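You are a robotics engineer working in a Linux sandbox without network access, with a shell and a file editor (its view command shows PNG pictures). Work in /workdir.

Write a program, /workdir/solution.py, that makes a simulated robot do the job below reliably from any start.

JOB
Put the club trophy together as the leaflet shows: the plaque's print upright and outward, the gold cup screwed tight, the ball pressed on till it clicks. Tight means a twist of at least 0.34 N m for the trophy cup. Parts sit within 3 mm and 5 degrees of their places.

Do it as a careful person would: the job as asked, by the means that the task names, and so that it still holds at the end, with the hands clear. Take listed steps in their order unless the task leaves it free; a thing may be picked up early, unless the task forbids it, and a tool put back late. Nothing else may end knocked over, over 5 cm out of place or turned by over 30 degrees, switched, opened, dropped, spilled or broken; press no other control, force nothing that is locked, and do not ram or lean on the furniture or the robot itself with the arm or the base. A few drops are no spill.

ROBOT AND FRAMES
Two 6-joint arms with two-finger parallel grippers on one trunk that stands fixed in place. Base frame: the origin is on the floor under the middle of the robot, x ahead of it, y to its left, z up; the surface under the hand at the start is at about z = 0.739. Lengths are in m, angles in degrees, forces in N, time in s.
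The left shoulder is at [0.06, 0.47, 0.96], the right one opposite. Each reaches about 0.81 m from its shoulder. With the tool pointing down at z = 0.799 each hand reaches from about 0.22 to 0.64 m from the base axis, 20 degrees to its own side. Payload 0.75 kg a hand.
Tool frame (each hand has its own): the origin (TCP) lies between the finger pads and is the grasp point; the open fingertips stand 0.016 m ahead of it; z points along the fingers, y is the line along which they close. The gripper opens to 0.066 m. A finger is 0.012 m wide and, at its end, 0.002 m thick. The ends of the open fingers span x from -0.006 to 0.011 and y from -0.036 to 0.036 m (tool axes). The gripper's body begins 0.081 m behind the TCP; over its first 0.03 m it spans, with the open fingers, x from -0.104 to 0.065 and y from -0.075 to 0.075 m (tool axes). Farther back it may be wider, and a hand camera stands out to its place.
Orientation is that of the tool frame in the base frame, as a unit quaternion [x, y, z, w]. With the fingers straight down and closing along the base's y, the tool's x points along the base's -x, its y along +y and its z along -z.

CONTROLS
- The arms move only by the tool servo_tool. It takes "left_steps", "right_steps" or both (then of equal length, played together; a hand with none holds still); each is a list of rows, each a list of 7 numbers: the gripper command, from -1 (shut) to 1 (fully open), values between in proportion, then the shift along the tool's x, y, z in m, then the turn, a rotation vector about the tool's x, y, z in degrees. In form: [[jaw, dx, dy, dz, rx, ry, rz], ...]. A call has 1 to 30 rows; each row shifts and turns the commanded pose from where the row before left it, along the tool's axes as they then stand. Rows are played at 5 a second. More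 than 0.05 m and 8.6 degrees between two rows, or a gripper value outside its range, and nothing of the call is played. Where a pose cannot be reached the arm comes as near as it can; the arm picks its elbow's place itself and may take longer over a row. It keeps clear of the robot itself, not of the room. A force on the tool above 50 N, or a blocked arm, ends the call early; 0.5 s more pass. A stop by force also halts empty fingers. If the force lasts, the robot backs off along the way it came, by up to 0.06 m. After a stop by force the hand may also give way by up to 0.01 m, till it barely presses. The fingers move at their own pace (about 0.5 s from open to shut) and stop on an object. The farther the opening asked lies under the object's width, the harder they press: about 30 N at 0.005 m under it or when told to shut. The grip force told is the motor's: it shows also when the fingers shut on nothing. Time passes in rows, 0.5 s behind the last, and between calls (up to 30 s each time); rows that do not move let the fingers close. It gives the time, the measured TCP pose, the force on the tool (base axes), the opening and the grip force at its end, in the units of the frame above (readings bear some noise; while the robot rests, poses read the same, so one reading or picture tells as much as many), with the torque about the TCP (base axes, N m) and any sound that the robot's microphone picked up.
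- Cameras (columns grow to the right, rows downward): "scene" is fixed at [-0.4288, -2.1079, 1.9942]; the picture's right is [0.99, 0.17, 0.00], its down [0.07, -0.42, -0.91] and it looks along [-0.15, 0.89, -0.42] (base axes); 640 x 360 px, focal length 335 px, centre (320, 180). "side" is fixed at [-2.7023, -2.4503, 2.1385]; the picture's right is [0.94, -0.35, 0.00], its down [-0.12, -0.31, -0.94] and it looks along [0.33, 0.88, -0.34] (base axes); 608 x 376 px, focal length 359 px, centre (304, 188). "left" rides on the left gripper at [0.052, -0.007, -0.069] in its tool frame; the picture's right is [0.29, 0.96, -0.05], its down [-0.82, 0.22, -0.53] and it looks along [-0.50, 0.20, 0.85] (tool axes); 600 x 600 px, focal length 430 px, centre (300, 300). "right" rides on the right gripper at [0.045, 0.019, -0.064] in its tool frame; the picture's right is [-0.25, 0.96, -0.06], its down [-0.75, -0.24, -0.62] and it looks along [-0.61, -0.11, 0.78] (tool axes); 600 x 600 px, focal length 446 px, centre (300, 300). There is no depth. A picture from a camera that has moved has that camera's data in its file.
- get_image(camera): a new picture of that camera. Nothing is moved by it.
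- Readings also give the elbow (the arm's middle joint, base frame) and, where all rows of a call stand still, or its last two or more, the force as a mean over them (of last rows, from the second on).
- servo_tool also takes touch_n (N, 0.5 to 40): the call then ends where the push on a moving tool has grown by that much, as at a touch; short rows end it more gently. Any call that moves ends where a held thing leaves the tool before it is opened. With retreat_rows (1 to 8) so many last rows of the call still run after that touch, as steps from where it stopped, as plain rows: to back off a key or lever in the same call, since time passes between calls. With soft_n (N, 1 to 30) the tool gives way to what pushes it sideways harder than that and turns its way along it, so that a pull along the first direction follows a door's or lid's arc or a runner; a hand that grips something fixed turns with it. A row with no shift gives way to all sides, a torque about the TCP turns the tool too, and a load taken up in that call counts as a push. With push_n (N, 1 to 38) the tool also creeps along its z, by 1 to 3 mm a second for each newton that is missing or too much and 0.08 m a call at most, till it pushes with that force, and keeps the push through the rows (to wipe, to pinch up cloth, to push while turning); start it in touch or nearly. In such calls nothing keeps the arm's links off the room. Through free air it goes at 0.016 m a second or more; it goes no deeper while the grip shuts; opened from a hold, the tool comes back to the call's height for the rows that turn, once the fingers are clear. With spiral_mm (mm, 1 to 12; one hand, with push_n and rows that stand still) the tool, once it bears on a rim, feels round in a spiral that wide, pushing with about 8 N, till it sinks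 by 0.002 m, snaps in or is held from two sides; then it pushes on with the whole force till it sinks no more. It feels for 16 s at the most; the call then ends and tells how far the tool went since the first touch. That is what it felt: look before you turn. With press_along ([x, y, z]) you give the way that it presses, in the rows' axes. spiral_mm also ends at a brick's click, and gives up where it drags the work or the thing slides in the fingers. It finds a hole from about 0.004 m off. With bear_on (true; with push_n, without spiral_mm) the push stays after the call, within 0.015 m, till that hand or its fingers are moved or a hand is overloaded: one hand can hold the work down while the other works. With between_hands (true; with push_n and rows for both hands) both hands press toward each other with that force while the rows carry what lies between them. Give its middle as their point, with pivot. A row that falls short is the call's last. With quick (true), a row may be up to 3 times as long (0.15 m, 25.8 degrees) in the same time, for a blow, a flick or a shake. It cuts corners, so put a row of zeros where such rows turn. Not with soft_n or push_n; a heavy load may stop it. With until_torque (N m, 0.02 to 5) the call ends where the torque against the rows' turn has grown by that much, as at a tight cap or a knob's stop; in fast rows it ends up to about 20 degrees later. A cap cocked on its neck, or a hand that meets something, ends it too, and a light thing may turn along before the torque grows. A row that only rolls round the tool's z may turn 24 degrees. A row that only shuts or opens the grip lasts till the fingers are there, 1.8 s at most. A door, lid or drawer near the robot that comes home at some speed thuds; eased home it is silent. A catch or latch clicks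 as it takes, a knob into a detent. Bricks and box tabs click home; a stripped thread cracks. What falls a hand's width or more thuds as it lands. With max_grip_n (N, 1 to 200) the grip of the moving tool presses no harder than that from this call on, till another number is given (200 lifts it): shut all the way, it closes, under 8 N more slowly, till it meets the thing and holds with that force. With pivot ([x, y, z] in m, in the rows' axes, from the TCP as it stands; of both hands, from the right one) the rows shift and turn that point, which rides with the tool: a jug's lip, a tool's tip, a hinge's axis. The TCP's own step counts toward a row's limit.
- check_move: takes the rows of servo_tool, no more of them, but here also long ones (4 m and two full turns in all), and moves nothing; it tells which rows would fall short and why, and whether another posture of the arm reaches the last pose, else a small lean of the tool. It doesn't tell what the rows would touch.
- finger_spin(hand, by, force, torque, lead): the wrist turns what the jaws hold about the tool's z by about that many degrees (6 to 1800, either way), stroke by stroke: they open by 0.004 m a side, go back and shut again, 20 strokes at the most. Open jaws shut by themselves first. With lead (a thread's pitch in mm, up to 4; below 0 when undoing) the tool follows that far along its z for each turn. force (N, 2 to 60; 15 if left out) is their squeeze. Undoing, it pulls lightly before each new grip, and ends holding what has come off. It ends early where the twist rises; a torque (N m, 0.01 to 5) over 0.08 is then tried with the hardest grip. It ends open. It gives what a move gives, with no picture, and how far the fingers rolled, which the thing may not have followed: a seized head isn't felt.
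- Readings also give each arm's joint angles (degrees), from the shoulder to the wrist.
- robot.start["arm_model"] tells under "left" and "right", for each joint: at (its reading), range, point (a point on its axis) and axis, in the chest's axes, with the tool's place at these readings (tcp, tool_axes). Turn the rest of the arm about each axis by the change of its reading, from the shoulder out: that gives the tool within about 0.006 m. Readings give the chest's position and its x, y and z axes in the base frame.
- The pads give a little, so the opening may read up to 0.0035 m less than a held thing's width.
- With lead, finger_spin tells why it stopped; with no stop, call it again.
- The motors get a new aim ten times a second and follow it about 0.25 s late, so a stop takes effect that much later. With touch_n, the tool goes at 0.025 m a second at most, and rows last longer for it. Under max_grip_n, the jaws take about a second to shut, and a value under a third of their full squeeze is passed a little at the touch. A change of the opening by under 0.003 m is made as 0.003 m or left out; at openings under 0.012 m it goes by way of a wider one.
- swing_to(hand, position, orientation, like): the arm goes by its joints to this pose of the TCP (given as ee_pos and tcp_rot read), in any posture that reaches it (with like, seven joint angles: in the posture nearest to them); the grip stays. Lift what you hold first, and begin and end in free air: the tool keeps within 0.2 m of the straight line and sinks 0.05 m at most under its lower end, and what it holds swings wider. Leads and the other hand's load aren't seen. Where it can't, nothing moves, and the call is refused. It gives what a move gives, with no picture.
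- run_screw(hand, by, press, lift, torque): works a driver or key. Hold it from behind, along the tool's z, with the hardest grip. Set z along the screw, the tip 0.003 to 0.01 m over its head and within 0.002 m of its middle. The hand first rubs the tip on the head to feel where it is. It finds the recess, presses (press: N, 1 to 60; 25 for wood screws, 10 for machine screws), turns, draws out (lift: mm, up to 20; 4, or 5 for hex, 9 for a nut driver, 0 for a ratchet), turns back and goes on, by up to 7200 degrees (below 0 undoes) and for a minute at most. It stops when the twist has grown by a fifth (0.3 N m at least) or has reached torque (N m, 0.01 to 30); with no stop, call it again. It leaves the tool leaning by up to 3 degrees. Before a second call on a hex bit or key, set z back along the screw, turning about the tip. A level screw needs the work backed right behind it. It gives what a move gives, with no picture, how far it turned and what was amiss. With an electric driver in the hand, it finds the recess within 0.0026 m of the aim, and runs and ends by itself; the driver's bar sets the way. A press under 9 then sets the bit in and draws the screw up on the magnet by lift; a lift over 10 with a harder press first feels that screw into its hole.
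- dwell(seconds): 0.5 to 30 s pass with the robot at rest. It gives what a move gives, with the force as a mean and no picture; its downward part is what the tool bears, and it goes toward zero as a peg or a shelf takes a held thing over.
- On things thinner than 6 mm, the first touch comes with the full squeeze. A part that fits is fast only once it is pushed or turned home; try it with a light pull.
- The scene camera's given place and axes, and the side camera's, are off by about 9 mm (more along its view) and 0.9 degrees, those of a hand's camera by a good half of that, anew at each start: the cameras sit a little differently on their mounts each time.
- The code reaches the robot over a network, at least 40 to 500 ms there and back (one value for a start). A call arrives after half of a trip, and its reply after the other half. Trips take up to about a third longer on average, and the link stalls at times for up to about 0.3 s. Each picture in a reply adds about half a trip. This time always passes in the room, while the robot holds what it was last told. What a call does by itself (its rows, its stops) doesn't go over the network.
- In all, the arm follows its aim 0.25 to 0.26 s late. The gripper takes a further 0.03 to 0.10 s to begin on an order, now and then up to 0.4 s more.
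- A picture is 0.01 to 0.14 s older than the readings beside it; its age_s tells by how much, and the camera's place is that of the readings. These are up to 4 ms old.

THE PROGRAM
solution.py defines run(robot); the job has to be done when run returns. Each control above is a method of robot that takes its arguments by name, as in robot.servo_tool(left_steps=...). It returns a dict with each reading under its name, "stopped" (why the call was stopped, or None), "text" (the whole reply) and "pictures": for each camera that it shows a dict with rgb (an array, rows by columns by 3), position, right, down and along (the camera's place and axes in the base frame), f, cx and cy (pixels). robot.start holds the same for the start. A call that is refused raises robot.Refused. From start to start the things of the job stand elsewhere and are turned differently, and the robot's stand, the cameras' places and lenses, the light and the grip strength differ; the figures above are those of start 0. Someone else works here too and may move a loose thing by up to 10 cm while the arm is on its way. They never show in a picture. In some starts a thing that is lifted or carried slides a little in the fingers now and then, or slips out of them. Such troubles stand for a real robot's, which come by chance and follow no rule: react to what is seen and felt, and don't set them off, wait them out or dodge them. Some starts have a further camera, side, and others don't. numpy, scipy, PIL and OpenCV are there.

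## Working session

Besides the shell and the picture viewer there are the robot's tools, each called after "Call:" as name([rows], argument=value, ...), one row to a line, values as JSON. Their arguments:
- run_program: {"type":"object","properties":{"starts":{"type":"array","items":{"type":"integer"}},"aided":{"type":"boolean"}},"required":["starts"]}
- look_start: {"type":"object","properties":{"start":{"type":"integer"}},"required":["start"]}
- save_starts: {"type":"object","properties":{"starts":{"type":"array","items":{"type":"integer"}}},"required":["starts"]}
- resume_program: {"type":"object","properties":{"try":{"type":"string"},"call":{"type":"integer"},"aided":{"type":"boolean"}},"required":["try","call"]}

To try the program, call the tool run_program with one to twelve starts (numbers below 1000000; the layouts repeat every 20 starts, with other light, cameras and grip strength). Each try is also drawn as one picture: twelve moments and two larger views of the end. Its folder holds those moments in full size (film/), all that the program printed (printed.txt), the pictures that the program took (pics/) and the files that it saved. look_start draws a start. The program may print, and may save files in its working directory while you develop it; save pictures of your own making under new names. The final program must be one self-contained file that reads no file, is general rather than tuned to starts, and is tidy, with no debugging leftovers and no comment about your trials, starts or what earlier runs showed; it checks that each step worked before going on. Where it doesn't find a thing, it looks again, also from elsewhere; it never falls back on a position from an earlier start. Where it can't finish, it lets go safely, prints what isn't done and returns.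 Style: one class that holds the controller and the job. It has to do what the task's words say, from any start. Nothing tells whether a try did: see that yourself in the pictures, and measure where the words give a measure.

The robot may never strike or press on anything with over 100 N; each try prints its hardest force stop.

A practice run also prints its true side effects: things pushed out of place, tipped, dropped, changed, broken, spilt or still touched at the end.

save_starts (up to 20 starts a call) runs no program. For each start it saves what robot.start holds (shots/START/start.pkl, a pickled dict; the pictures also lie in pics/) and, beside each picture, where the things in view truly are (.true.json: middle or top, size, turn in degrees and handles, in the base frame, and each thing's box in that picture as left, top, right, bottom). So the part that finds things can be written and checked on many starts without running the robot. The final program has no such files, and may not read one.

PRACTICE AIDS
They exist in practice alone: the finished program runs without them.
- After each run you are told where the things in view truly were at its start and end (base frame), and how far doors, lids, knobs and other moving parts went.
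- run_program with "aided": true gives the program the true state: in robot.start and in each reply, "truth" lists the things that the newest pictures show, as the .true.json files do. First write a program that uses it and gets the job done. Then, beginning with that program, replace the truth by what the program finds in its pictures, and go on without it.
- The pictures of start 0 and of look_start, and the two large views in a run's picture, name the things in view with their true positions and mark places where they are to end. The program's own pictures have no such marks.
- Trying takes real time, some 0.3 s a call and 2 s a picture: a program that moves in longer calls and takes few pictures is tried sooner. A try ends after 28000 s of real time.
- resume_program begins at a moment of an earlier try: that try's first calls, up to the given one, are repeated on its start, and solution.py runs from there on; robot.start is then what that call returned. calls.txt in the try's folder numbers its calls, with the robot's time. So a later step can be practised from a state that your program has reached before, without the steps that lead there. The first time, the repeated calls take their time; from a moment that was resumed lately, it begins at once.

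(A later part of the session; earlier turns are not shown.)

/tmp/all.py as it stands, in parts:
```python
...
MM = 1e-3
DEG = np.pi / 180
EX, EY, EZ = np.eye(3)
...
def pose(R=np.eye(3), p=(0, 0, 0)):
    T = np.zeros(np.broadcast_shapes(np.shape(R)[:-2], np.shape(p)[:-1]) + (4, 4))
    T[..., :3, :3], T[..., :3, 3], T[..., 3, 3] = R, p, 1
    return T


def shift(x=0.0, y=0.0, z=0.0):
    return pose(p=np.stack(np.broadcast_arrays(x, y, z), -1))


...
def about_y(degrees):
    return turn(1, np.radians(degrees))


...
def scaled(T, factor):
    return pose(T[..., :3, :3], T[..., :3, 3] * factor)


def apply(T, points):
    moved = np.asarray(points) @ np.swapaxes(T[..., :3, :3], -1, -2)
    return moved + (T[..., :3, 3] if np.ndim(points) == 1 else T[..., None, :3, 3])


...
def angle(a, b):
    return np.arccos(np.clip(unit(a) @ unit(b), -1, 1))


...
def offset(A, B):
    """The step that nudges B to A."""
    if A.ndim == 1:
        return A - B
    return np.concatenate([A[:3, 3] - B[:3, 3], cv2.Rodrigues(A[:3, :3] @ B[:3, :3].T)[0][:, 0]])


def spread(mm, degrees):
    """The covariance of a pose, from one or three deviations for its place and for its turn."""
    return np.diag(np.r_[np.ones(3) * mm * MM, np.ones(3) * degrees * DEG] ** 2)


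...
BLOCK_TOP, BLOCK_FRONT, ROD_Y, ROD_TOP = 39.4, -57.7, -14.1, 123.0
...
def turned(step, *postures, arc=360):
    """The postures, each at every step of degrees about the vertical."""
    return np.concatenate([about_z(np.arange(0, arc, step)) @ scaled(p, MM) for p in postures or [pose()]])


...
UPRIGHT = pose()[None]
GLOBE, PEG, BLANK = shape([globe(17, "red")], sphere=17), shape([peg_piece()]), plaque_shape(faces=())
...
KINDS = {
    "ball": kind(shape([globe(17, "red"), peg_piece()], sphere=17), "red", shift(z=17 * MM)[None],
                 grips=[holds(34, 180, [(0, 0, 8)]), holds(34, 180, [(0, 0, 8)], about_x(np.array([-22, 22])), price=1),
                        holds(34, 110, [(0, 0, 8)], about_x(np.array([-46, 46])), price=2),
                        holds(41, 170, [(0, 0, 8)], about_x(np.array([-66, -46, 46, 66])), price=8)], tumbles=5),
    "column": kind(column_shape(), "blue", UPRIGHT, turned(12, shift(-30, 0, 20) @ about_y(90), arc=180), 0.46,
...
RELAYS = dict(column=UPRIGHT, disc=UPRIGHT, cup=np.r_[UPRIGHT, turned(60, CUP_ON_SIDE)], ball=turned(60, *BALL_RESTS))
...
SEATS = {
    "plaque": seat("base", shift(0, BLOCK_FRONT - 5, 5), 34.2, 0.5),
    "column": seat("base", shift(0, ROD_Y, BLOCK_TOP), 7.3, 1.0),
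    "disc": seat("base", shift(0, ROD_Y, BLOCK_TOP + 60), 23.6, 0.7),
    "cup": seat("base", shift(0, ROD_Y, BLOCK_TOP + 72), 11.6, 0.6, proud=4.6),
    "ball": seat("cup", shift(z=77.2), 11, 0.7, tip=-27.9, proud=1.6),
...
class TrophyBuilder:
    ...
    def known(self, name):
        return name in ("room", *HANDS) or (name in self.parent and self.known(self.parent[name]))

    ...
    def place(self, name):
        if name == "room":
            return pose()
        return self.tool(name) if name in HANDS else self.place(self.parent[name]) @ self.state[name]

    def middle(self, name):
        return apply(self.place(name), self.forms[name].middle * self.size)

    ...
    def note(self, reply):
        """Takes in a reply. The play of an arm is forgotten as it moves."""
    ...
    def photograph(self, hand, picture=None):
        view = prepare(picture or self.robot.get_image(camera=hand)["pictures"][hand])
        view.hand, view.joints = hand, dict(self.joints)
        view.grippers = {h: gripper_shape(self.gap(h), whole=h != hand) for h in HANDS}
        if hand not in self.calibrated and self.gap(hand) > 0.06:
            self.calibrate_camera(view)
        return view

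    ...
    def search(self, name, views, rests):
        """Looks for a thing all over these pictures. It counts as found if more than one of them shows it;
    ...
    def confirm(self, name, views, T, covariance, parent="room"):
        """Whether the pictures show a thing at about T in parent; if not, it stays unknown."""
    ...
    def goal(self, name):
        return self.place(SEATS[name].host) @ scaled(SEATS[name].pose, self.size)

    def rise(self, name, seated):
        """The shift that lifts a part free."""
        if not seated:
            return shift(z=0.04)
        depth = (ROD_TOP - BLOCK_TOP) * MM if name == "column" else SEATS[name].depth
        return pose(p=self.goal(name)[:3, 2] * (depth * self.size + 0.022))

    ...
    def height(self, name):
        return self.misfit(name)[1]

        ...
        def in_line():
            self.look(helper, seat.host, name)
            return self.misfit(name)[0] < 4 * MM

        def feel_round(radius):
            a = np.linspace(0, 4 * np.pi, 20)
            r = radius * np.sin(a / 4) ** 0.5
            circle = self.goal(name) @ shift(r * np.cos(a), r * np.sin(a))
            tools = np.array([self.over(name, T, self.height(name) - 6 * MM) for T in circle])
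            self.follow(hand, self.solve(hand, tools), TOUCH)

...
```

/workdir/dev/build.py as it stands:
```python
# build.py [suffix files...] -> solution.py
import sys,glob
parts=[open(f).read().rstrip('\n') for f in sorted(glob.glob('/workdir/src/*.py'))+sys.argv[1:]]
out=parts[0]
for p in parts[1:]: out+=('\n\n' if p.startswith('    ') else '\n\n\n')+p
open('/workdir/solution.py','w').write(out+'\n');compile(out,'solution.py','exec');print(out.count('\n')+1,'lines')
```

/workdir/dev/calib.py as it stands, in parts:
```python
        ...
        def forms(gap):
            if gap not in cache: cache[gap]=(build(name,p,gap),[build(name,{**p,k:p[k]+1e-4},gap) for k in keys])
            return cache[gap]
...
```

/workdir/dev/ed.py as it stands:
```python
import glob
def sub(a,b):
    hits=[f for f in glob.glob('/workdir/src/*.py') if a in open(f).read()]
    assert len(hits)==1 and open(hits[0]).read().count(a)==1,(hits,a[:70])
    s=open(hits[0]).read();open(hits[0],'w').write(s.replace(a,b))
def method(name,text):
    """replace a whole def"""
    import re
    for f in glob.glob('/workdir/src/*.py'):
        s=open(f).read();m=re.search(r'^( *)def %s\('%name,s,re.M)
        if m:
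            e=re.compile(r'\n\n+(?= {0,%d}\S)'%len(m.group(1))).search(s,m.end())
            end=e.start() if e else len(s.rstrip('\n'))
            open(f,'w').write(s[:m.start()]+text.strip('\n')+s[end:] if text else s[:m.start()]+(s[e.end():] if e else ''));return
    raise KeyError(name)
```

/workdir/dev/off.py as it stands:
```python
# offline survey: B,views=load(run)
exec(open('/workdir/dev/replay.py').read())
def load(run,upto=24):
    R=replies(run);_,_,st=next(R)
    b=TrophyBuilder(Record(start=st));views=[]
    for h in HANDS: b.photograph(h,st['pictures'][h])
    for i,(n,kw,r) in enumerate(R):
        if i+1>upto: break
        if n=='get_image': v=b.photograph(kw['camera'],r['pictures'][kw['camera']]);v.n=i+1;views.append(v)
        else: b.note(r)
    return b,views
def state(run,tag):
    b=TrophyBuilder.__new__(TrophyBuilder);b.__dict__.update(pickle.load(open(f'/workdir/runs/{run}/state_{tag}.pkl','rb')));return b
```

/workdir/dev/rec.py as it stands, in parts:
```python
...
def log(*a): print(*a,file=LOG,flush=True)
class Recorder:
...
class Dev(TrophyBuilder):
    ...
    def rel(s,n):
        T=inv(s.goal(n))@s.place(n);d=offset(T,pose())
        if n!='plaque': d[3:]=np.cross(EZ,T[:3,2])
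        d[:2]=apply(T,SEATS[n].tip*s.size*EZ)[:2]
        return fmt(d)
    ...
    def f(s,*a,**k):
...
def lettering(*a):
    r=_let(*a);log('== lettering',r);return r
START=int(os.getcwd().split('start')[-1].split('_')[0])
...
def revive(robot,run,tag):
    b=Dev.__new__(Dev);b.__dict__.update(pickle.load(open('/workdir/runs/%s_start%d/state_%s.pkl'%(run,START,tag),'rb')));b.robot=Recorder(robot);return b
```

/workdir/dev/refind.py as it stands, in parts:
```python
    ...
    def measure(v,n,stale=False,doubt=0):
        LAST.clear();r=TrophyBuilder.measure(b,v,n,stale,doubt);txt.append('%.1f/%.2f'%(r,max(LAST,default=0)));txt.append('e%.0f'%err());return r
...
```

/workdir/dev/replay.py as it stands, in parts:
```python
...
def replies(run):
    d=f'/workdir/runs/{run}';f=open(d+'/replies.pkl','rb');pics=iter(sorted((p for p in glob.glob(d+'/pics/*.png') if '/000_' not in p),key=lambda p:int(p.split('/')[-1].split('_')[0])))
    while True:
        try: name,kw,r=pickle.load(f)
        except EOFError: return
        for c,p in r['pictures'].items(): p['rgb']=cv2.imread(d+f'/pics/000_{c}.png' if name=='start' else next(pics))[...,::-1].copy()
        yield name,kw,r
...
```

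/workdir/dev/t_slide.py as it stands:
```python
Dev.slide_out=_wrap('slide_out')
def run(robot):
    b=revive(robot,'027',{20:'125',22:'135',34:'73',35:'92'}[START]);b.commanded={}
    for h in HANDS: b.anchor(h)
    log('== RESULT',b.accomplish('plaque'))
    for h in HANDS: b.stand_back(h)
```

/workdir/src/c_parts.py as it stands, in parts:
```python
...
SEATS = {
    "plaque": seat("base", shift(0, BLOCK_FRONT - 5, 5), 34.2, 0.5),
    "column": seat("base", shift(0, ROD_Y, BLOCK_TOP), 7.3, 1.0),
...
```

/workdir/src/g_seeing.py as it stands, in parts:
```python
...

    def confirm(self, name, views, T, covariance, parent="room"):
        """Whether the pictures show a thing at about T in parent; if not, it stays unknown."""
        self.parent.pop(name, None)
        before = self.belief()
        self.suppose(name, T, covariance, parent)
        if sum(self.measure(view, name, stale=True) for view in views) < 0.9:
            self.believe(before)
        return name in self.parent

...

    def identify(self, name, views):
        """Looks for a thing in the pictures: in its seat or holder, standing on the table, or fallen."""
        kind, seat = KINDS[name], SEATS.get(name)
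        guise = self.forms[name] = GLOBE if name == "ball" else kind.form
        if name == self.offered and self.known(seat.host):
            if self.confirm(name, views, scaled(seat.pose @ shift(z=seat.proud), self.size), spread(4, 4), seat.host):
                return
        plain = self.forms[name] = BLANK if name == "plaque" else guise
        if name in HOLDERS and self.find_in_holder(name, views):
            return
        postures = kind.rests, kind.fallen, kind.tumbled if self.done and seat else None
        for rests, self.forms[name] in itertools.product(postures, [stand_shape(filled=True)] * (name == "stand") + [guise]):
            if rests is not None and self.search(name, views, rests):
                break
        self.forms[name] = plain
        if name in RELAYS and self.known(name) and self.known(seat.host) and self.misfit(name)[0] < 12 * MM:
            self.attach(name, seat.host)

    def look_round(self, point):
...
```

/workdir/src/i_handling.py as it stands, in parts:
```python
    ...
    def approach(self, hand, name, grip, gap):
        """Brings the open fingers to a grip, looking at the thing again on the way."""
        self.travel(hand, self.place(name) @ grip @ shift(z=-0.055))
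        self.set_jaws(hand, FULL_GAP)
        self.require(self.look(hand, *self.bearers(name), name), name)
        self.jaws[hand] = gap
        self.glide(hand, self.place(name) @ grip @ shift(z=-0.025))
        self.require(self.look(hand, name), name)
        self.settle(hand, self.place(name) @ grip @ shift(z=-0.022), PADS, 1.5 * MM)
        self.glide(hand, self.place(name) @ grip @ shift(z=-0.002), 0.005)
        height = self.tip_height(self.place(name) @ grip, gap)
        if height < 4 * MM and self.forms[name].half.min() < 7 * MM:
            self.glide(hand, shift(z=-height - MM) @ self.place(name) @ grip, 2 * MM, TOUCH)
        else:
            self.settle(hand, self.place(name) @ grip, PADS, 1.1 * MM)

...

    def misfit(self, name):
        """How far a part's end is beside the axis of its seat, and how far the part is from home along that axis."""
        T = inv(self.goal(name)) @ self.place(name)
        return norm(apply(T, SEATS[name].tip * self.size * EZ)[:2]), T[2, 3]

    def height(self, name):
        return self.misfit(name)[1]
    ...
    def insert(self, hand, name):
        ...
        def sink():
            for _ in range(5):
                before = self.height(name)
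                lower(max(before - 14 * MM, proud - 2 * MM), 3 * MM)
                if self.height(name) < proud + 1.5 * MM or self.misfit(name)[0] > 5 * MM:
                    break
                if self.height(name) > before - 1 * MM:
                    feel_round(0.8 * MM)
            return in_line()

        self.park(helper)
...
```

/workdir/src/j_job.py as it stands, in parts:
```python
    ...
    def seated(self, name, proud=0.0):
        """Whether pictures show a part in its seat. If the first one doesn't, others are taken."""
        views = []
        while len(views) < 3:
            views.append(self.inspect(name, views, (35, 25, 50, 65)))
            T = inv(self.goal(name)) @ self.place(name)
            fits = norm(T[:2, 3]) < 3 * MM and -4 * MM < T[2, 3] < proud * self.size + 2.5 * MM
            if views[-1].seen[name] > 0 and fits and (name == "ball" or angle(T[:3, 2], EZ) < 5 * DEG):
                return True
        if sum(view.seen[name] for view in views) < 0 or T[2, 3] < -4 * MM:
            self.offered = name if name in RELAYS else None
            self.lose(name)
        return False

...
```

```bash
cd /workdir && cut -c1-150 runs/028_start20/log.txt | head -70; ls runs/028_start20/pics | head -30 | tr '\n' ' '; cat dev/pics.py
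```

```text
2 == slide_out plaque t 374 cpu 1
5  glide [0.1 0.4 0.7 | 0.0 0.1 0.2] F [-3.4, -3.0, 2.3] gap 24.4 
6  glide [0.9 -0.1 0.4 | -0.0 -0.2 0.1] F [-0.1, -0.1, 1.1] gap 24.4 
7  glide [1.2 0.2 1.2 | 0.2 -0.2 -0.0] F [1.6, 1.5, 1.8] gap 24.4 
8  glide [0.9 0.4 1.6 | 0.1 -0.2 -0.0] F [0.0, -0.3, 0.7] gap 24.4 
9  glide [0.7 0.6 0.8 | 0.2 -0.2 0.0] F [0.9, 0.6, 1.0] gap 24.4 
10  glide [0.4 0.3 1.7 | 0.1 -0.1 0.0] F [-2.7, -2.7, 3.1] gap 24.4 
11  glide [0.8 0.6 3.6 | 0.2 -0.1 0.0] F [-3.0, -2.3, 4.2] gap 24.4 
13  glide [-0.7 -1.0 -2.4 | -0.1 0.4 -0.2] F [-7.0, -8.4, 8.1] gap 24.6 
14  glide [-0.9 -1.2 -0.4 | -0.4 0.3 -0.1] F [1.8, 1.6, -2.2] gap 24.4 
15  glide [-0.7 0.5 -0.4 | -0.1 -0.2 0.1] F [9.2, 6.2, -2.7] gap 24.4 
18 look right  pla(1.0 s0.92 d4.3) 
18 == pick plaque right cost 1.0 tilt 90 [18.  8. 24.] at [538. -85. 745.] up 0.01 t 415 cpu 4
21 look right  pla(1.0 s0.99 d3.2) 
22  glide [-0.4 0.0 0.2 | -0.1 -0.0 0.1] F [-6.7, -5.6, 1.1] gap 61.6 
23 look right  pla(1.0 s0.99 d1.7) 
24  settle 1 [0.4 -0.5 -4.7 | -0.2 -0.3 -0.1] -> [0.1 0.8 -0.0 | -0.2 -0.3 -0.0]
25  glide [-0.6 -0.1 -0.6 | -0.2 0.0 0.1] F [-8.0, -6.2, 1.8] gap 61.6 
26  settle 1 [-0.5 -0.5 -1.5 | -0.0 -0.2 -0.1] -> [0.8 0.8 -0.5 | -0.2 -0.0 0.2]
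29  glide [-0.9 0.2 -0.6 | -0.1 -0.0 0.0] F [7.7, 5.2, -3.0] gap 61.3 
29 XX pick RuntimeError('the fingers missed the plaque') < grasp
29 == pick plaque right cost 1.2 tilt 90 [19.  7. 24.] at [539. -84. 744.] up 0.01 t 442 cpu 5
33 look right  pla(0.4 s0.99 d1.3) 
34  glide [1.7 -0.7 -1.5 | 0.2 -0.2 -0.2] F [-9.2, -5.6, 0.7] gap 61.0 
35 look right  pla(0.4 s0.99 d1.1) 
36  settle 1 [0.8 -1.6 -2.7 | 0.1 -0.2 0.2] -> [0.9 -1.4 0.6 | 0.1 -0.1 0.2]
37  glide [-1.7 -0.5 -1.5 | -0.2 0.2 -0.2] F [-6.9, -5.9, 2.4] gap 61.0 
38  glide [1.6 1.0 3.2 | 0.2 0.0 -0.4] F [-11.9, -10.0, 5.1] gap 60.5 
40  glide [0.6 0.8 -1.1 | -0.1 -0.1 0.3] F [2.0, 2.1, -3.0] gap 47.3 [-112.8 89.8 38.1 | 49.7 -93.5 -94.1]
41 look right  pla(0.4 s0.97 d1.7) plaque [-114.4 89.4 37.2 | 48.9 -94.1 -95.0]
41 == hand_over right plaque t 466 cpu 5
43 look right  pla(0.4 s0.97 d0.2) plaque [-12.6 -67.2 131.6 | 75.9 27.4 -61.5]
45 look left  pla(1.0 s0.82 d1.1) plaque [-13.0 -67.3 131.2 | 76.0 27.2 -61.3]
46  glide [1.1 0.3 -0.2 | 0.1 -0.6 -0.1] F [1.1, -0.8, 2.7] gap 16.8 
47 look left  pla(1.0 s0.82 d0.2) plaque [-13.0 -67.3 131.3 | 76.0 27.1 -61.2]
49  settle 2 [0.1 -0.9 -3.3 | 0.5 -0.1 0.5] -> [-0.3 -0.1 -0.2 | -0.0 -0.5 -0.1]
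50  glide [0.3 0.5 0.0 | 0.3 0.0 -0.3] F [1.8, -0.7, 1.8] gap 16.8 
52  settle 2 [-0.3 -0.3 -2.5 | 0.0 -0.4 0.1] -> [-0.3 -0.0 -0.1 | -0.1 -0.5 0.1]
55  glide [-0.2 0.8 -0.9 | 0.1 0.1 -0.4] F [2.6, 6.8, -1.7] gap 61.3 
58 look left  pla(0.7 s0.87 d0.3) plaque [-13.1 -66.7 131.5 | 76.2 27.4 -60.7]
58 == hand_over left plaque t 506 cpu 7
61 look left  pla(0.7 s0.78 d0.2) plaque [12.1 -175.4 121.1 | -7.1 13.0 86.8]
64 look right  pla(0.6 s0.82 d2.3) plaque [11.9 -176.7 121.7 | -7.1 12.8 86.7]
65  glide [1.2 -0.6 -0.2 | 0.1 -0.1 -0.2] F [-4.1, -5.2, -0.3] gap 17.1 
66 look right  pla(0.6 s0.81 d0.4) plaque [12.0 -176.6 121.5 | -7.2 12.8 86.7]
67  settle 1 [-0.5 1.1 -3.5 | -0.3 -0.1 0.1] -> [-0.3 0.3 -0.4 | -0.1 -0.2 -0.0]
68  glide [-0.8 -0.4 0.5 | -0.2 -0.2 0.3] F [-4.2, -6.2, 0.6] gap 17.1 
69  settle 1 [0.2 -0.9 -2.6 | 0.0 -0.2 -0.4] -> [-0.2 0.4 0.6 | -0.2 -0.1 -0.1]
72  glide [-0.3 0.2 0.0 | 0.0 -0.1 0.1] F [-0.5, 0.1, -3.4] gap 16.8 
74 look right  pla(0.4 s0.85 d1.4) plaque [11.9 -178.7 120.4 | -9.4 14.0 86.6]
74 == insert right plaque t 542 cpu 9
77 look right  pla(0.4 s0.93 d5.4) plaque [2.6 -0.7 49.7 | 0.2 -2.8 0.5]
80 look left  bas(0.6 s0.69 d0.6) pla(0.8 s0.83 d5.2) plaque [0.9 0.6 54.2 | 0.2 -2.5 -0.3]
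83 look left  bas(0.7 s0.65 d2.3) pla(0.9 s0.75 d0.2) plaque [0.8 0.7 54.1 | 0.2 -2.6 -0.4]
84  glide [-0.2 1.0 -0.3 | -0.4 -0.0 -0.0] F [0.6, 0.9, 1.4] gap 2.8 [-0.0 -0.6 39.7 | 0.4 -0.2 -0.0]
87  settle 3 [-0.0 -0.6 2.6 | 0.4 -0.2 -0.0] -> [0.5 -0.5 -0.4 | 0.4 -0.3 -0.1]
88 look left  bas(0.6 s0.65 d0.1) pla(0.9 s0.84 d0.4) plaque [0.4 -0.1 36.7 | 0.3 -0.3 -0.3]
89  glide [1.2 1.6 4.6 | 0.3 -0.4 0.0] F [-1.2, -1.2, 11.7] gap 2.8 [-2.2 -1.1 32.0 | -0.1 0.5 0.0]
91 look right  pla(0.4 s0.93 d3.1) plaque [-1.4 -2.5 29.2 | 0.2 -1.6 1.0]
92 look left  bas(0.6 s0.64 d0.1) pla(0.8 s0.75 d6.3!) plaque [3.0 -0.4 27.1 | 0.7 -0.7 -1.4]
93  glide [0.6 4.5 10.9 | 0.7 -0.7 0.2] F [-4.4, -3.5, 12.9] gap 2.8 [-3.2 -4.4 24.4 | -0.4 0.9 0.2]
94 look left  bas(0.6 s0.65 d1.3) pla(0.8 s0.83 d2.5) plaque [-2.7 -2.3 25.6 | -0.0 1.9 -0.4]
94 == release right plaque base t 591 cpu 11
96  glide [-0.0 -1.0 -1.3 | -0.3 0.3 -0.2] F [2.9, 3.7, -2.0] gap 16.8 
96 == seated plaque t 596 cpu 11
98 look left  bas(0.5 s0.64 d0.7) pla(-0.9 s0.43 d0.0) 
101 look left  bas(0.7 s0.75 d1.7) pla(-1.0 s0.32 d0.0) 
104 look right  bas(0.7 s0.63 d2.0) pla(1.0 s0.68 d4.3) 
104 XX seated RuntimeError("the plaque isn't where it was") < lose
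110 == identify plaque t 627 cpu 14
154_right.json 154_right.png 174_right.json 174_right.png 177_right.json 177_right.png 179_right.json 179_right.png 190_right.json 190_right.png 192_right.json 192_right.png 199_right.json 199_right.png 201_right.json 201_right.png 203_left.json 203_left.png 205_left.json 205_left.png 217_left.json 217_left.png 221_left.json 221_left.png 224_right.json 224_right.png 226_right.json 226_right.png 235_right.json 235_right.png # pics.py run cols size call[:x,y,r]... -> /tmp/m.png ; draws the logged fits with -f
import sys
exec(open('/workdir/dev/replay.py').read())
a=[x for x in sys.argv[1:] if x!='-f'];run,cols,size=a[0],int(a[1]),int(a[2]);P={i:list(r['pictures'].values())[0]['rgb'] for i,(n,kw,r) in enumerate(replies(run)) if r['pictures']}
F=[];f=open(f'/workdir/runs/{run}/fits.pkl','rb')
while 1:
    try: F.append(pickle.load(f))
    except EOFError: break
ims=[]
for s in a[3:]:
    n=int(s.split(':')[0]);x,y,r=300,300,300;t=''
    if ':' in s:
        o=s.split(':')[1]
        if o[0].isdigit(): x,y,r=map(float,o.split(','));x,y=599-x,599-y
        else: px=[g[3] for g in F if g[0]==n and g[1].startswith(o)][0];x,y=(px.min(0)+px.max(0))/2;r=np.ptp(px,axis=0).max()/2+25
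    k=size/2/r;M=np.array([[-k,0,size/2+k*x],[0,-k,size/2+k*y]]);im=cv2.warpAffine((255*(P[n]/255)**.7).astype('u1'),M,(size,size),flags=cv2.INTER_CUBIC)
    for g in F:
        if g[0]==n and '-f' in sys.argv:
            t+=' %s %.2f'%(g[1][:3],g[5])
            for q,v in zip(g[3]@M[:,:2].T+M[:,2],g[4]): cv2.circle(im,tuple(np.round(q*8).astype(int)),7,(0,255,0) if v>.4 else (255,0,255),-1,cv2.LINE_AA,3)
    cv2.putText(im,str(n)+t,(3,14),0,.45,(255,255,0));ims.append(im)
sheet(ims,cols)
```

```bash
cd /workdir && sed -n 1,25p dev/replay.py | cut -c1-220; python dev/pics.py 028_start20 3 420 88:pla 92:pla 94:pla 98:pla 101:pla 104:pla -f && echo ok
```

```text
# offline helpers: load the sources, replay a run's replies
import glob,pickle,sys,time,os
os.environ['OMP_NUM_THREADS']=os.environ['OPENBLAS_NUM_THREADS']='1'
sys.path.insert(0,'/workdir/dev')
_src='\n\n'.join(open(f).read() for f in sorted(glob.glob('/workdir/src/*.py')));open('/tmp/all.py','w').write(_src)
exec(compile(_src,'/tmp/all.py','exec'))
cv2.setNumThreads(1)
np.set_printoptions(precision=2,suppress=True,linewidth=220)
def replies(run):
    d=f'/workdir/runs/{run}';f=open(d+'/replies.pkl','rb');pics=iter(sorted((p for p in glob.glob(d+'/pics/*.png') if '/000_' not in p),key=lambda p:int(p.split('/')[-1].split('_')[0])))
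    while True:
        try: name,kw,r=pickle.load(f)
        except EOFError: return
        for c,p in r['pictures'].items(): p['rgb']=cv2.imread(d+f'/pics/000_{c}.png' if name=='start' else next(pics))[...,::-1].copy()
        yield name,kw,r
def overlay(view,fit,size=400,pad=14,text=''):
    px,_,_=imaged(view,fit.samples,fit.pose);c=(px.min(0)+px.max(0))/2;r=(px.max(0)-px.min(0)).max()/2+pad;k=size/2/r
    M=np.array([[-k,0,size/2+k*c[0]],[0,-k,size/2+k*c[1]]]);im=cv2.warpAffine(view.rgb,M,(size,size),flags=cv2.INTER_CUBIC)
    for q,s in zip(px@M[:,:2].T+M[:,2],fit.supports): cv2.circle(im,tuple(np.round(q*8).astype(int)),8,(0,255,0) if s>.4 else (255,0,255),-1,cv2.LINE_AA,3)
    cv2.putText(im,text+' %.2f '%fit.support+' '.join('%s%.1f'%(a[:2],b) for a,b in fit.colours.items()),(3,14),0,.45,(255,255,0))
    return im
def sheet(ims,cols,out='/tmp/m.png'):
    while len(ims)%cols: ims=ims+[0*ims[0]]
    cv2.imwrite(out,np.vstack([np.hstack(ims[i:i+cols]) for i in range(0,len(ims),cols)])[...,::-1])
def true_world(start):[ WARN:0@0.248] global loadsave.cpp:275 findDecoder imread_('/workdir/runs/028_start20/pics/000_right.png'): can't open/read file: check file path/integrity
Traceback (most recent call last):
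  File "/workdir/dev/pics.py", line 4, in <module>
    a=[x for x in sys.argv[1:] if x!='-f'];run,cols,size=a[0],int(a[1]),int(a[2]);P={i:list(r['pictures'].values())[0]['rgb'] for i,(n,kw,r) in enumerate(replies(run)) if r['pictures']}
                                                                                                                                                ~~~~~~~~~^^^^^^^^^^^^^^
  File "<string>", line 14, in replies
TypeError: 'NoneType' object is not subscriptable
```

```bash
cd /workdir && python - <<'EOF'
s=open('dev/replay.py').read()
s=s.replace("        for c,p in r['pictures'].items(): p['rgb']=","        if name=='start' and not os.path.exists(d+'/pics/000_right.png'): r['pictures']={}\n        for c,p in r['pictures'].items(): p['rgb']=")
open('dev/replay.py','w').write(s)
EOF
ls runs/028_start20/pics/*.png | wc -l; grep -c "look" runs/028_start20/log.txt; python dev/pics.py 028_start20 3 420 88:pla 92:pla 94:pla 98:pla 101:pla 104:pla -f && echo ok
```

```text
62
24
ok
```

View /tmp/m.png

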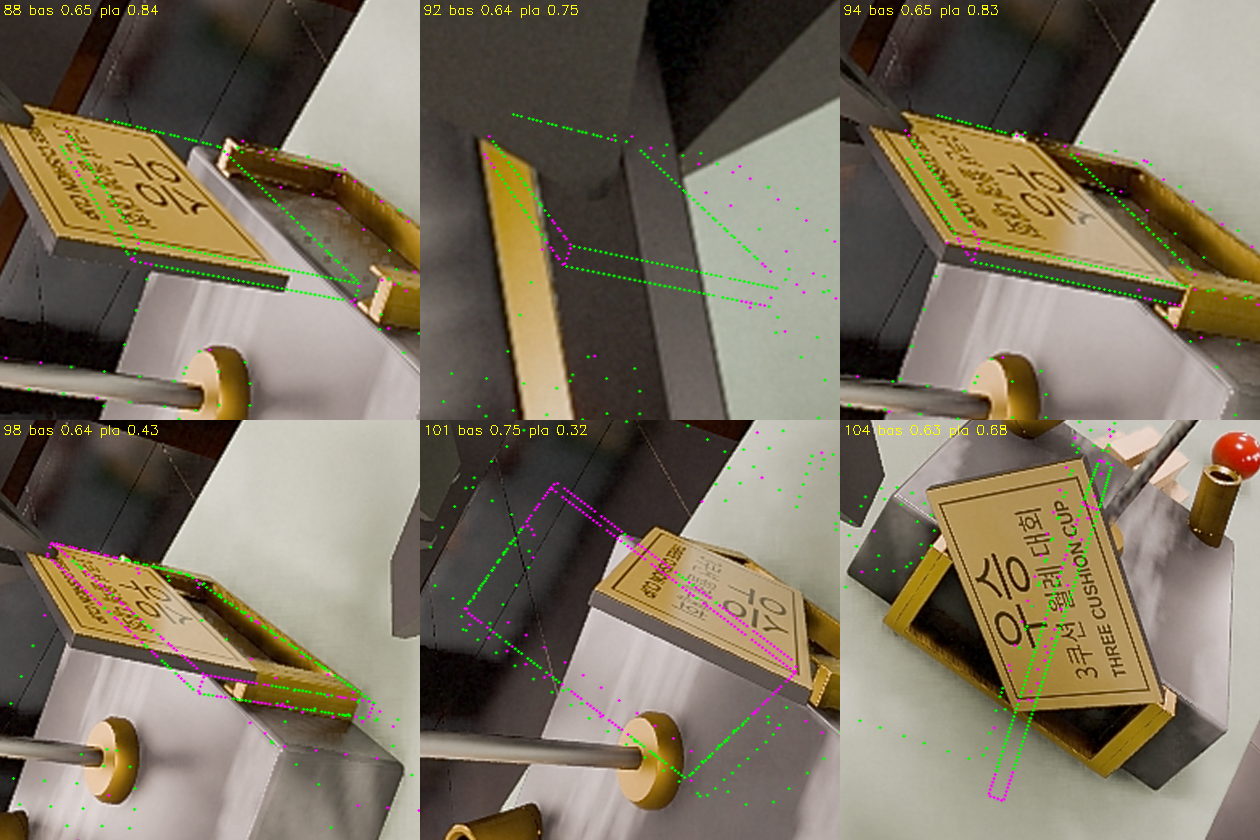

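```bash
cd /workdir && python - <<'EOF'
s=open('dev/replay.py').read()
s=s.replace("r['pictures']={}\n","r['pictures']={} if [next(pics) for _ in r['pictures']] or 1 else 0\n")
open('dev/replay.py','w').write(s)
EOF
grep -n "def lettering" -A32 src/d_vision.py; for r in 026_start20 026_start21 026_start23 026_start27 026_start28 026_start34 027_start20 027_start22 027_start25 027_start29 027_start32 027_start34 027_start35 027_start37; do echo $r $(grep -B1 "lettering" runs/$r/log.txt | grep -v "^--" | sed 's/== read_print.*//; s/== lettering//; s/np.float[0-9]*//; s/np\.//' | cut -c1-16 | head -12 | tr '\n' ' '); done
```

```text
214:def lettering(view, T, screens):
215-    """Whether the plaque's face towards the camera is the printed one, and how much more ink its lower half has
216-    than its upper half: the long lines stand below the short title. Gives None where the view doesn't tell."""
217-    eye = unit(inv(T)[:3, 3] - BLANK.middle)
218-    x, z = np.meshgrid(np.arange(-34, 34, 0.4), np.arange(6, 44, 0.4))
219-    points = np.dstack([x, np.full_like(x, 2 * np.sign(eye[1])), z]).reshape(-1, 3) * MM
220-    seen = unhidden(view, BLANK, T, points, np.zeros(len(points)), screens).reshape(x.shape)
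221-    seen = cv2.erode(seen.astype(np.uint8), np.ones((7, 7))) > 0
222-    if abs(eye[1]) < 0.3 or seen.mean() < 0.3:
223-        return None, 0.0
224-    u, v = project(view, apply(T, points)).astype(np.float32).T.reshape(2, *x.shape)
225-    red, _, blue = cv2.split(cv2.remap(view.rgb, u, v, cv2.INTER_LINEAR).astype(np.float32) + 10)
226-    ink = 1 - red / cv2.morphologyEx(red, cv2.MORPH_CLOSE, np.ones((19, 7)))
227-    ends = seen & (np.abs(np.abs(x) - 25) < 5)
228-    lower, upper = ink[ends & (z < 24)], ink[ends & (z > 26)]
229-    balance = lower.mean() - upper.mean() if min(len(lower), len(upper)) > 120 else 0.0
230-    return bool(abs(balance) > 0.05 or np.median((blue / red)[seen]) < 0.65), balance
026_start20 74 (True, (0.14740 106 (None, 0.0) 108 (None, 0.0) 110 (None, 0.0) 112 (None, 0.0) 114 (None, 0.0)
026_start21 57 (True, (0.19392 79 (None, 0.0) 109 (None, 0.0) 112 (None, 0.0) 114 (None, 0.0) 116 (None, 0.0)
026_start23 49 (True, (0.20413 73 (True, (0.14793
026_start27 48 (True, (0.12005 71 (True, (0.07354
026_start28 46 (True, (0.14055
026_start34 48 (True, (0.18013
027_start20 75 (True, (0.15036 125 (False, (-0.001 127 (False, (0.0020 129 (False, (0.0034 131 (False, (-0.001 133 (False, (6.9648
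027_start22 100 (True, (0.09549 125 (None, 0.0) 135 (False, (0.0035 137 (False, (0.0045 139 (False, (0.0046 141 (False, (0.0049
027_start25 48 (True, (0.16554 71 (True, (0.13156
027_start29 30 (True, (0.11965 53 (True, (0.09901
027_start32 47 (True, (0.16289 102 (True, (-0.1228 110 (True, (-0.1244
027_start34 50 (True, (0.18536 73 (False, (0.0127 75 (False, (0.0133 77 (False, (0.0070 79 (False, (0.0111 81 (False, (0.0080
027_start35 69 (True, (0.15077 92 (True, (0.09140 100 (True, (0.08521 108 (True, (0.08862 116 (True, 0.0) 118 (None, 0.0)
027_start37 91 (True, (0.16159 114 (False, (-0.005 130 (True, (0.17908
```

```bash
cd /workdir && python - <<'EOF'
s=open('dev/rec.py').read()
if 'def _same' not in s:
    s=s.replace("b.robot=Recorder(robot);return b","b.robot=Recorder(robot);_same(b);return b\ndef _same(b):\n    for n,f in b.forms.items():\n        b.forms[n]=next((g for g in (KINDS[n].form,BLANK,GLOBE) if len(g.spots)==len(f.spots) and np.array_equal(g.corners,f.corners)),f)")
    open('dev/rec.py','w').write(s)
EOF
grep -c "show_print\|read_print" runs/028_start20/log.txt; python dev/pics.py 028_start20 3 420 88:pla 91:pla 92:pla 94:pla 98:pla 104:pla -f && echo ok
```

```text
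0
ok
```

View /tmp/m.png

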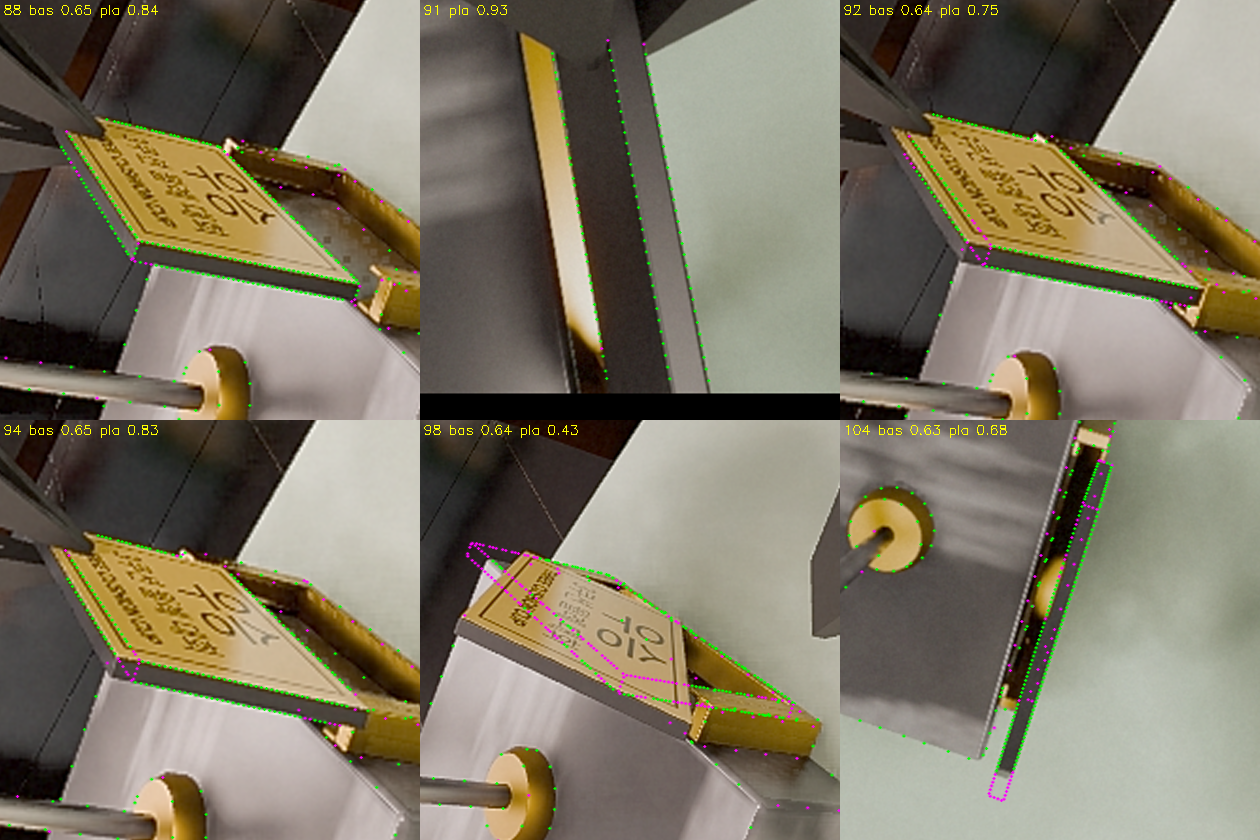

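```bash
cd /workdir && cat > dev/rel.py <<'EOF'
# rel.py runs... : misfit at each release into a seat
import sys,glob,re,collections,numpy as np
R=collections.defaultdict(list)
for run in sys.argv[1:]:
  for f in sorted(glob.glob(f'/workdir/runs/{run}_*/log.txt')):
    L=open(f).read().split('\n')
    for i,l in enumerate(L):
        m=re.search(r'== release \w+ (.*) (base|cup) t',l)
        if m:
            v=re.findall(r'\[([-\d. ]+)\|([-\d. ]+)\]',L[i-1])
            ok=next((x for x in L[i:] if 'seated?' in x or 'XX' in x),'')
            if v: R[m.group(1)].append(([float(x) for x in (v[-1][0]+v[-1][1]).split()],f.split('/')[-2],'True' in ok))
for n,r in R.items():
    a=np.array([x[0] for x in r]);print(n,len(r),'height',np.percentile(a[:,2],[0,50,90,100]).round(1),'side',np.percentile(np.hypot(a[:,0],a[:,1]),[50,90,100]).round(1))
    for v,k,ok in r:
        if not ok or v[2]>np.median(a[:,2])+3.5: print('   ',k,v,ok)
EOF
python dev/rel.py 020 023 024 026 027
```

```text
plaque 29 height [-2.  -0.2  0.7  2.8] side [0.6 1.9 2.6]
column 30 height [0.  0.6 1.  1.2] side [0.7 1.1 1.8]
disc 30 height [0.3 0.8 1.1 1.5] side [0.6 1.  1.2]
cup 30 height [3.5 4.1 5.1 5.4] side [0.4 0.7 0.8]
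ball 27 height [0.7 2.3 2.9 4.1] side [0.7 1.8 2.3]
first cue 27 height [-0.5  0.2  0.6  4.8] side [ 0.9  1.6 18.4]
    020_start0 [14.9, 10.8, 4.8, 4.1, 0.7, -0.0] False
second cue 24 height [-0.8  0.3  1.6  2.3] side [0.8 2.  3. ]
```

```bash
cd /workdir && cat > /tmp/e.py <<'EOF'
exec(open('/workdir/dev/ed.py').read())
method('misfit','''
    def misfit(self, name):
        """How far a part's end is beside its way into the seat, and how far the part is from home along that way."""
        T, ends = inv(self.goal(name)) @ self.place(name), SEATS[name].ends * self.size
        return norm((apply(T, ends) - ends)[:, :2], axis=1).max(), T[2, 3]
''')
method('seat','''
def seat(host, T, depth, tolerance, tip=0, span=0, proud=0):
    """A part belongs at T in host. Its end at z = tip, span wide to either side, enters depth before that and must be
    aimed within tolerance. Until it is screwed or pressed home, it stands proud by so much."""
    return Record(host=host, pose=scaled(T, MM), depth=depth * MM, tolerance=tolerance * MM, tip=tip * MM,
                  ends=np.array([(-span, 0, tip), (span, 0, tip)]) * MM, proud=proud * MM)
''')
sub('''shift(0, BLOCK_FRONT - 5, 5), 34.2, 0.5)''','''shift(0, BLOCK_FRONT - 5, 5), 34.2, 0.5, span=30)''')
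sub('''                    feel_round(0.8 * MM)
            return in_line()
''','''                    feel_round(0.8 * MM)
            return in_line() and self.height(name) < (depth + proud) / 2
''')
sub('''            if views[-1].seen[name] > 0 and fits and (name == "ball" or angle(T[:3, 2], EZ) < 5 * DEG):
''','''            straight = name == "ball" or angle(T[:3, 2], EZ) < 5 * DEG and self.misfit(name)[0] < 4 * MM
            if views[-1].seen[name] > 0 and fits and straight:
''')
sub('''if height < 4 * MM and self.forms''','''if height < 7 * MM and self.forms''')
EOF
python /tmp/e.py; cat dev/refind.py; grep -h "seated? plaque" runs/02[0347]_*/log.txt | cut -d' ' -f5- | sort | uniq | head -30 | tr '\n' ' '
```

```text
# refind.py [-v] [part] run...: replays the search after each practice drop
import sys;A=sys.argv[1:]
exec(open('/workdir/dev/off.py').read())
import re
V='-v' in A;ONLY=[a for a in A if not a[0].isdigit() and a!='-v']
def cases(run):
    L=open(f'/workdir/runs/{run}/log.txt').read()
    want={int(m[1]):m[2] for m in re.finditer(r'^(\d+) == DROP (.*?) \[',L,re.M) if not ONLY or m[2].split()[-1] in ONLY}
    b=None
    for i,(n,kw,r) in enumerate(replies(run)):
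        if b is None:
            if i>max(want,default=0): return
            if i in want and os.path.exists(f'/workdir/runs/{run}/state_{i}.pkl'): b=state(run,i);name=want[i];views=[];tr=[];at=i;b.__dict__.setdefault('offered',None)
        elif n=='get_image':
            views.append(b.photograph(kw['camera'],r['pictures'][kw['camera']]));views[-1].n=i
            tr+=[t for t in r.get('truth') or [] if name.split()[-1] in t['name']]
            if len(views)==3: yield at,b,name,views,tr;b=None
        else: b.note(r)
_l=locate;LAST=[]
def locate(*a,**k):
    f=_l(*a,**k);LAST.append(f.support if f else 0);return f
def one(run):
  out=[]
  for at,b,name,views,tr in cases(run):
    t=time.time();txt=[]
    err=lambda:min([norm(b.middle(name)-x['centre'])/MM for x in tr],default=-1)
    def measure(v,n,stale=False,doubt=0):
        LAST.clear();r=TrophyBuilder.measure(b,v,n,stale,doubt);txt.append('%.1f/%.2f'%(r,max(LAST,default=0)));txt.append('e%.0f'%err());return r
    def suppose(*a): txt.append('|');TrophyBuilder.suppose(b,*a)
    b.measure=measure;b.suppose=suppose;b.identify(name,views)
    out.append('%s %d %s %.0fs '%(run,at,name,time.time()-t)+('%s err %.0f up %.2f'%(b.parent[name],err(),b.place(name)[2,2]) if b.known(name) else 'none %s'%[(x['centre'],x['tilt']) for x in tr[-1:]]))
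    if V: out[-1]+='\n   '+' | '.join(' '.join(h.split()[::2]+h.split()[-1:]) for h in ' '.join(txt).split('|') if len(h.split())>2)
  return '\n'.join(out)
if __name__=='__main__':
    import multiprocessing as mp
    runs=[d.split('/')[-1] for a in A if a[0].isdigit() for d in sorted(glob.glob(f'/workdir/runs/{a}*'))]
    for r in mp.Pool(2).imap(one,runs): print(r,flush=True)
True [-0.0 -2.3 -2.0 | 1.3 -0.7 -0.4] True [-0.1 -1.5 -5.9 | -1.9 -0.6 -0.5] True [-0.1 0.1 -1.1 | 0.1 -0.2 0.0] True [-0.4 0.7 -0.3 | 0.8 0.1 0.3] True [-0.6 0.2 -0.7 | 0.5 0.0 -0.5] True [-0.6 0.4 -0.0 | 0.3 0.8 -0.1] True [-0.6 0.5 0.0 | -0.5 -0.1 0.0] True [-0.7 -0.3 -0.6 | 0.6 0.9 -0.0] True [-0.8 0.1 -0.1 | 0.1 1.5 0.4] True [-1.0 0.6 -0.3 | 0.6 0.3 -0.3] True [-1.1 -0.2 -1.7 | -0.4 -0.1 -0.1] True [-1.1 0.6 -2.3 | 0.8 -0.5 -0.1] True [-1.7 0.2 1.6 | 0.0 0.0 -0.5] True [-2.2 -0.5 -0.9 | -1.6 1.3 0.6] True [0.0 -0.4 -3.2 | -0.2 -1.9 -1.5] True [0.1 -0.0 -0.2 | -0.0 0.2 0.1] True [0.2 -0.1 0.5 | 0.4 -0.9 -0.4] True [0.2 0.5 -1.0 | 3.3 -0.4 -0.8] True [0.4 0.7 0.3 | 0.3 0.1 0.0] True [0.5 -0.3 -0.2 | -0.3 -0.5 -0.2] True [0.5 0.4 -0.4 | 0.2 0.2 0.4] True [0.8 0.4 -1.2 | 1.2 0.1 -0.0] True [0.9 1.2 0.1 | 0.6 0.2 0.1] True [1.1 -0.4 0.6 | -0.0 -0.6 -0.3] True [1.1 -0.6 -2.6 | -0.0 0.1 0.4] True [2.0 0.2 -1.8 | -1.2 -1.3 -0.2] True [2.1 -0.9 -1.3 | 0.8 -0.9 0.5] 
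```

```bash
cd /workdir && cat > /tmp/e.py <<'EOF'
exec(open('/workdir/dev/ed.py').read())
sub('''    def confirm(self, name, views, T, covariance, parent="room"):''','''    def confirm(self, name, views, T, covariance, parent, doubt=0.0):''')
sub('''        if sum(self.measure(view, name, stale=True) for view in views) < 0.9:
''','''        if sum(self.measure(view, name, True, doubt) for view in views) < 0.9:
''')
sub('''    def identify(self, name, views):
        """Looks for a thing in the pictures: in its seat or holder, standing on the table, or fallen."""
''','''    def find_stuck(self, name, views):
        """Whether the pictures show a part that has stuck on the way into its seat."""
        seat, way = SEATS[name], norm(self.rise(name, True)[:3, 3]) - 0.02
        leans = about_y(np.arange(-40, 41, 20)) if name == "plaque" else np.r_[UPRIGHT, turned(72, about_y(20))]
        return any(self.confirm(name, views, scaled(seat.pose, self.size) @ shift(z=lift) @ lean, spread(5, 7), seat.host, 0.1)
                   for lift in np.arange(way, max(way - 0.045, 0), -0.014) for lean in leans)

    def identify(self, name, views):
        """Looks for a thing in the pictures: in its seat or holder, standing on the table, fallen, or stuck."""
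''')
sub('''        self.forms[name] = plain
        if name in RELAYS''','''        self.forms[name] = plain
        if name == self.offered and name not in self.parent and self.known(seat.host):
            self.find_stuck(name, views)
        if name in RELAYS''')
EOF
python /tmp/e.py; cat > /tmp/t.py <<'EOF'
import sys;sys.argv=sys.argv[:1];__name__='x'
exec(open('/workdir/dev/refind.py').read())
def case(run,at,name):
    b=state(run,at);views=[];tr=[];b.offered=name
    for i,(n,kw,r) in enumerate(replies(run)):
        if i<=at: continue
        if n=='get_image':
            views.append(b.photograph(kw['camera'],r['pictures'][kw['camera']]));tr+=[t for t in r.get('truth') or [] if name.split()[-1] in t['name']]
            if len(views)==3: break
        else: b.note(r)
    t=time.time();b.identify(name,views)
    print(run,name,b.parent.get(name),'%.0fs'%(time.time()-t),b.known(name) and (min(norm(b.middle(name)-x['centre'])/MM for x in tr),offset(inv(b.goal(name))@b.place(name),pose())*np.repeat([1e3,57],3)),tr[-1]['centre'],tr[-1]['tilt'])
case('028_start20',104,'plaque')
at=int(re.search(r'^(\d+) == DROP column',open('/workdir/runs/026_start28/log.txt').read(),re.M)[1]);case('026_start28',at,'column')
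EOF
python /tmp/t.py
```

```text
028_start20 plaque base 78s (np.float64(2.2359711835069827), array([-21.72,  -6.99,  23.06,   0.1 ,  38.86,  -0.21])) [0.38, -0.026, 0.787] 141
026_start28 column None 29s False [0.381, -0.061, 0.853] 49
```

```bash
cd /workdir && python dev/build.py dev/rec.py dev/t_slide.py
```

```text
2197 lines
```

Call:
resume_program(try="027_start20", call=125, aided=true)

```text
start 20: the program ran to its end; ended at 668 s after 122 calls; force stops 0; side effects: none; picture: runs/029_start20/film.png
truly, at the start (base frame, m): trophy base middle [0.543, 0.0, 0.798], turned -161.0 degrees; model cue middle [0.555, -0.18, 0.826], turned -86.0 degrees; model cue middle [0.559, -0.233, 0.826], turned -86.0 degrees; trophy column middle [0.395, 0.108, 0.768], turned 140.0 degrees; marble disc middle [0.466, 0.137, 0.745], turned 81.0 degrees; plaque middle [0.427, -0.211, 0.768], turned -86.0 degrees; trophy cup middle [0.538, 0.235, 0.768], turned 8.0 degrees; ball finial middle [0.424, -0.089, 0.753], turned 99.0 degrees; trophy leaflet middle [0.709, 0.254, 0.867], turned -87.0 degrees
truly, at the end (base frame, m): trophy base middle [0.394, -0.086, 0.798], turned -157.0 degrees; model cue middle [0.555, -0.18, 0.826], turned -86.0 degrees; model cue middle [0.559, -0.233, 0.826], turned -86.0 degrees; trophy column middle [0.395, 0.108, 0.768], turned 140.0 degrees; marble disc middle [0.466, 0.137, 0.745], turned 81.0 degrees; plaque middle [0.372, -0.034, 0.768], turned -157.0 degrees; trophy cup middle [0.538, 0.235, 0.768], turned 8.0 degrees; ball finial middle [0.403, -0.311, 0.753], turned 122.0 degrees
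```

Call:
resume_program(try="027_start22", call=135, aided=true)

```text
start 22: the program ran to its end; ended at 692 s after 148 calls; force stops 0; side effects: none; picture: runs/030_start22/film.png
truly, at the start (base frame, m): trophy base middle [0.458, 0.028, 0.805], turned 176.0 degrees; model cue middle [0.505, -0.126, 0.836], turned -85.0 degrees; model cue middle [0.51, -0.185, 0.836], turned -85.0 degrees; trophy column middle [0.323, 0.04, 0.772], turned -84.0 degrees; marble disc middle [0.48, 0.216, 0.746], turned -178.0 degrees; plaque middle [0.378, -0.165, 0.772], turned -85.0 degrees; trophy cup middle [0.33, 0.298, 0.772], turned 8.0 degrees; ball finial middle [0.322, -0.105, 0.76], turned 125.0 degrees; trophy leaflet middle [0.66, 0.315, 0.863], turned -85.0 degrees; wiring chart middle [0.693, -0.135, 0.863], turned 95.0 degrees
truly, at the end (base frame, m): trophy base middle [0.345, -0.006, 0.805], turned -161.0 degrees; model cue middle [0.505, -0.126, 0.836], turned -85.0 degrees; model cue middle [0.51, -0.185, 0.836], turned -85.0 degrees; trophy column middle [0.324, 0.16, 0.772], turned -79.0 degrees; marble disc middle [0.48, 0.216, 0.746], turned -178.0 degrees; plaque middle [0.324, 0.053, 0.772], turned -161.0 degrees; trophy cup middle [0.33, 0.298, 0.772], turned 8.0 degrees; ball finial middle [0.371, -0.271, 0.755], turned 60.0 degrees
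plaque: the base isn't where it was
```

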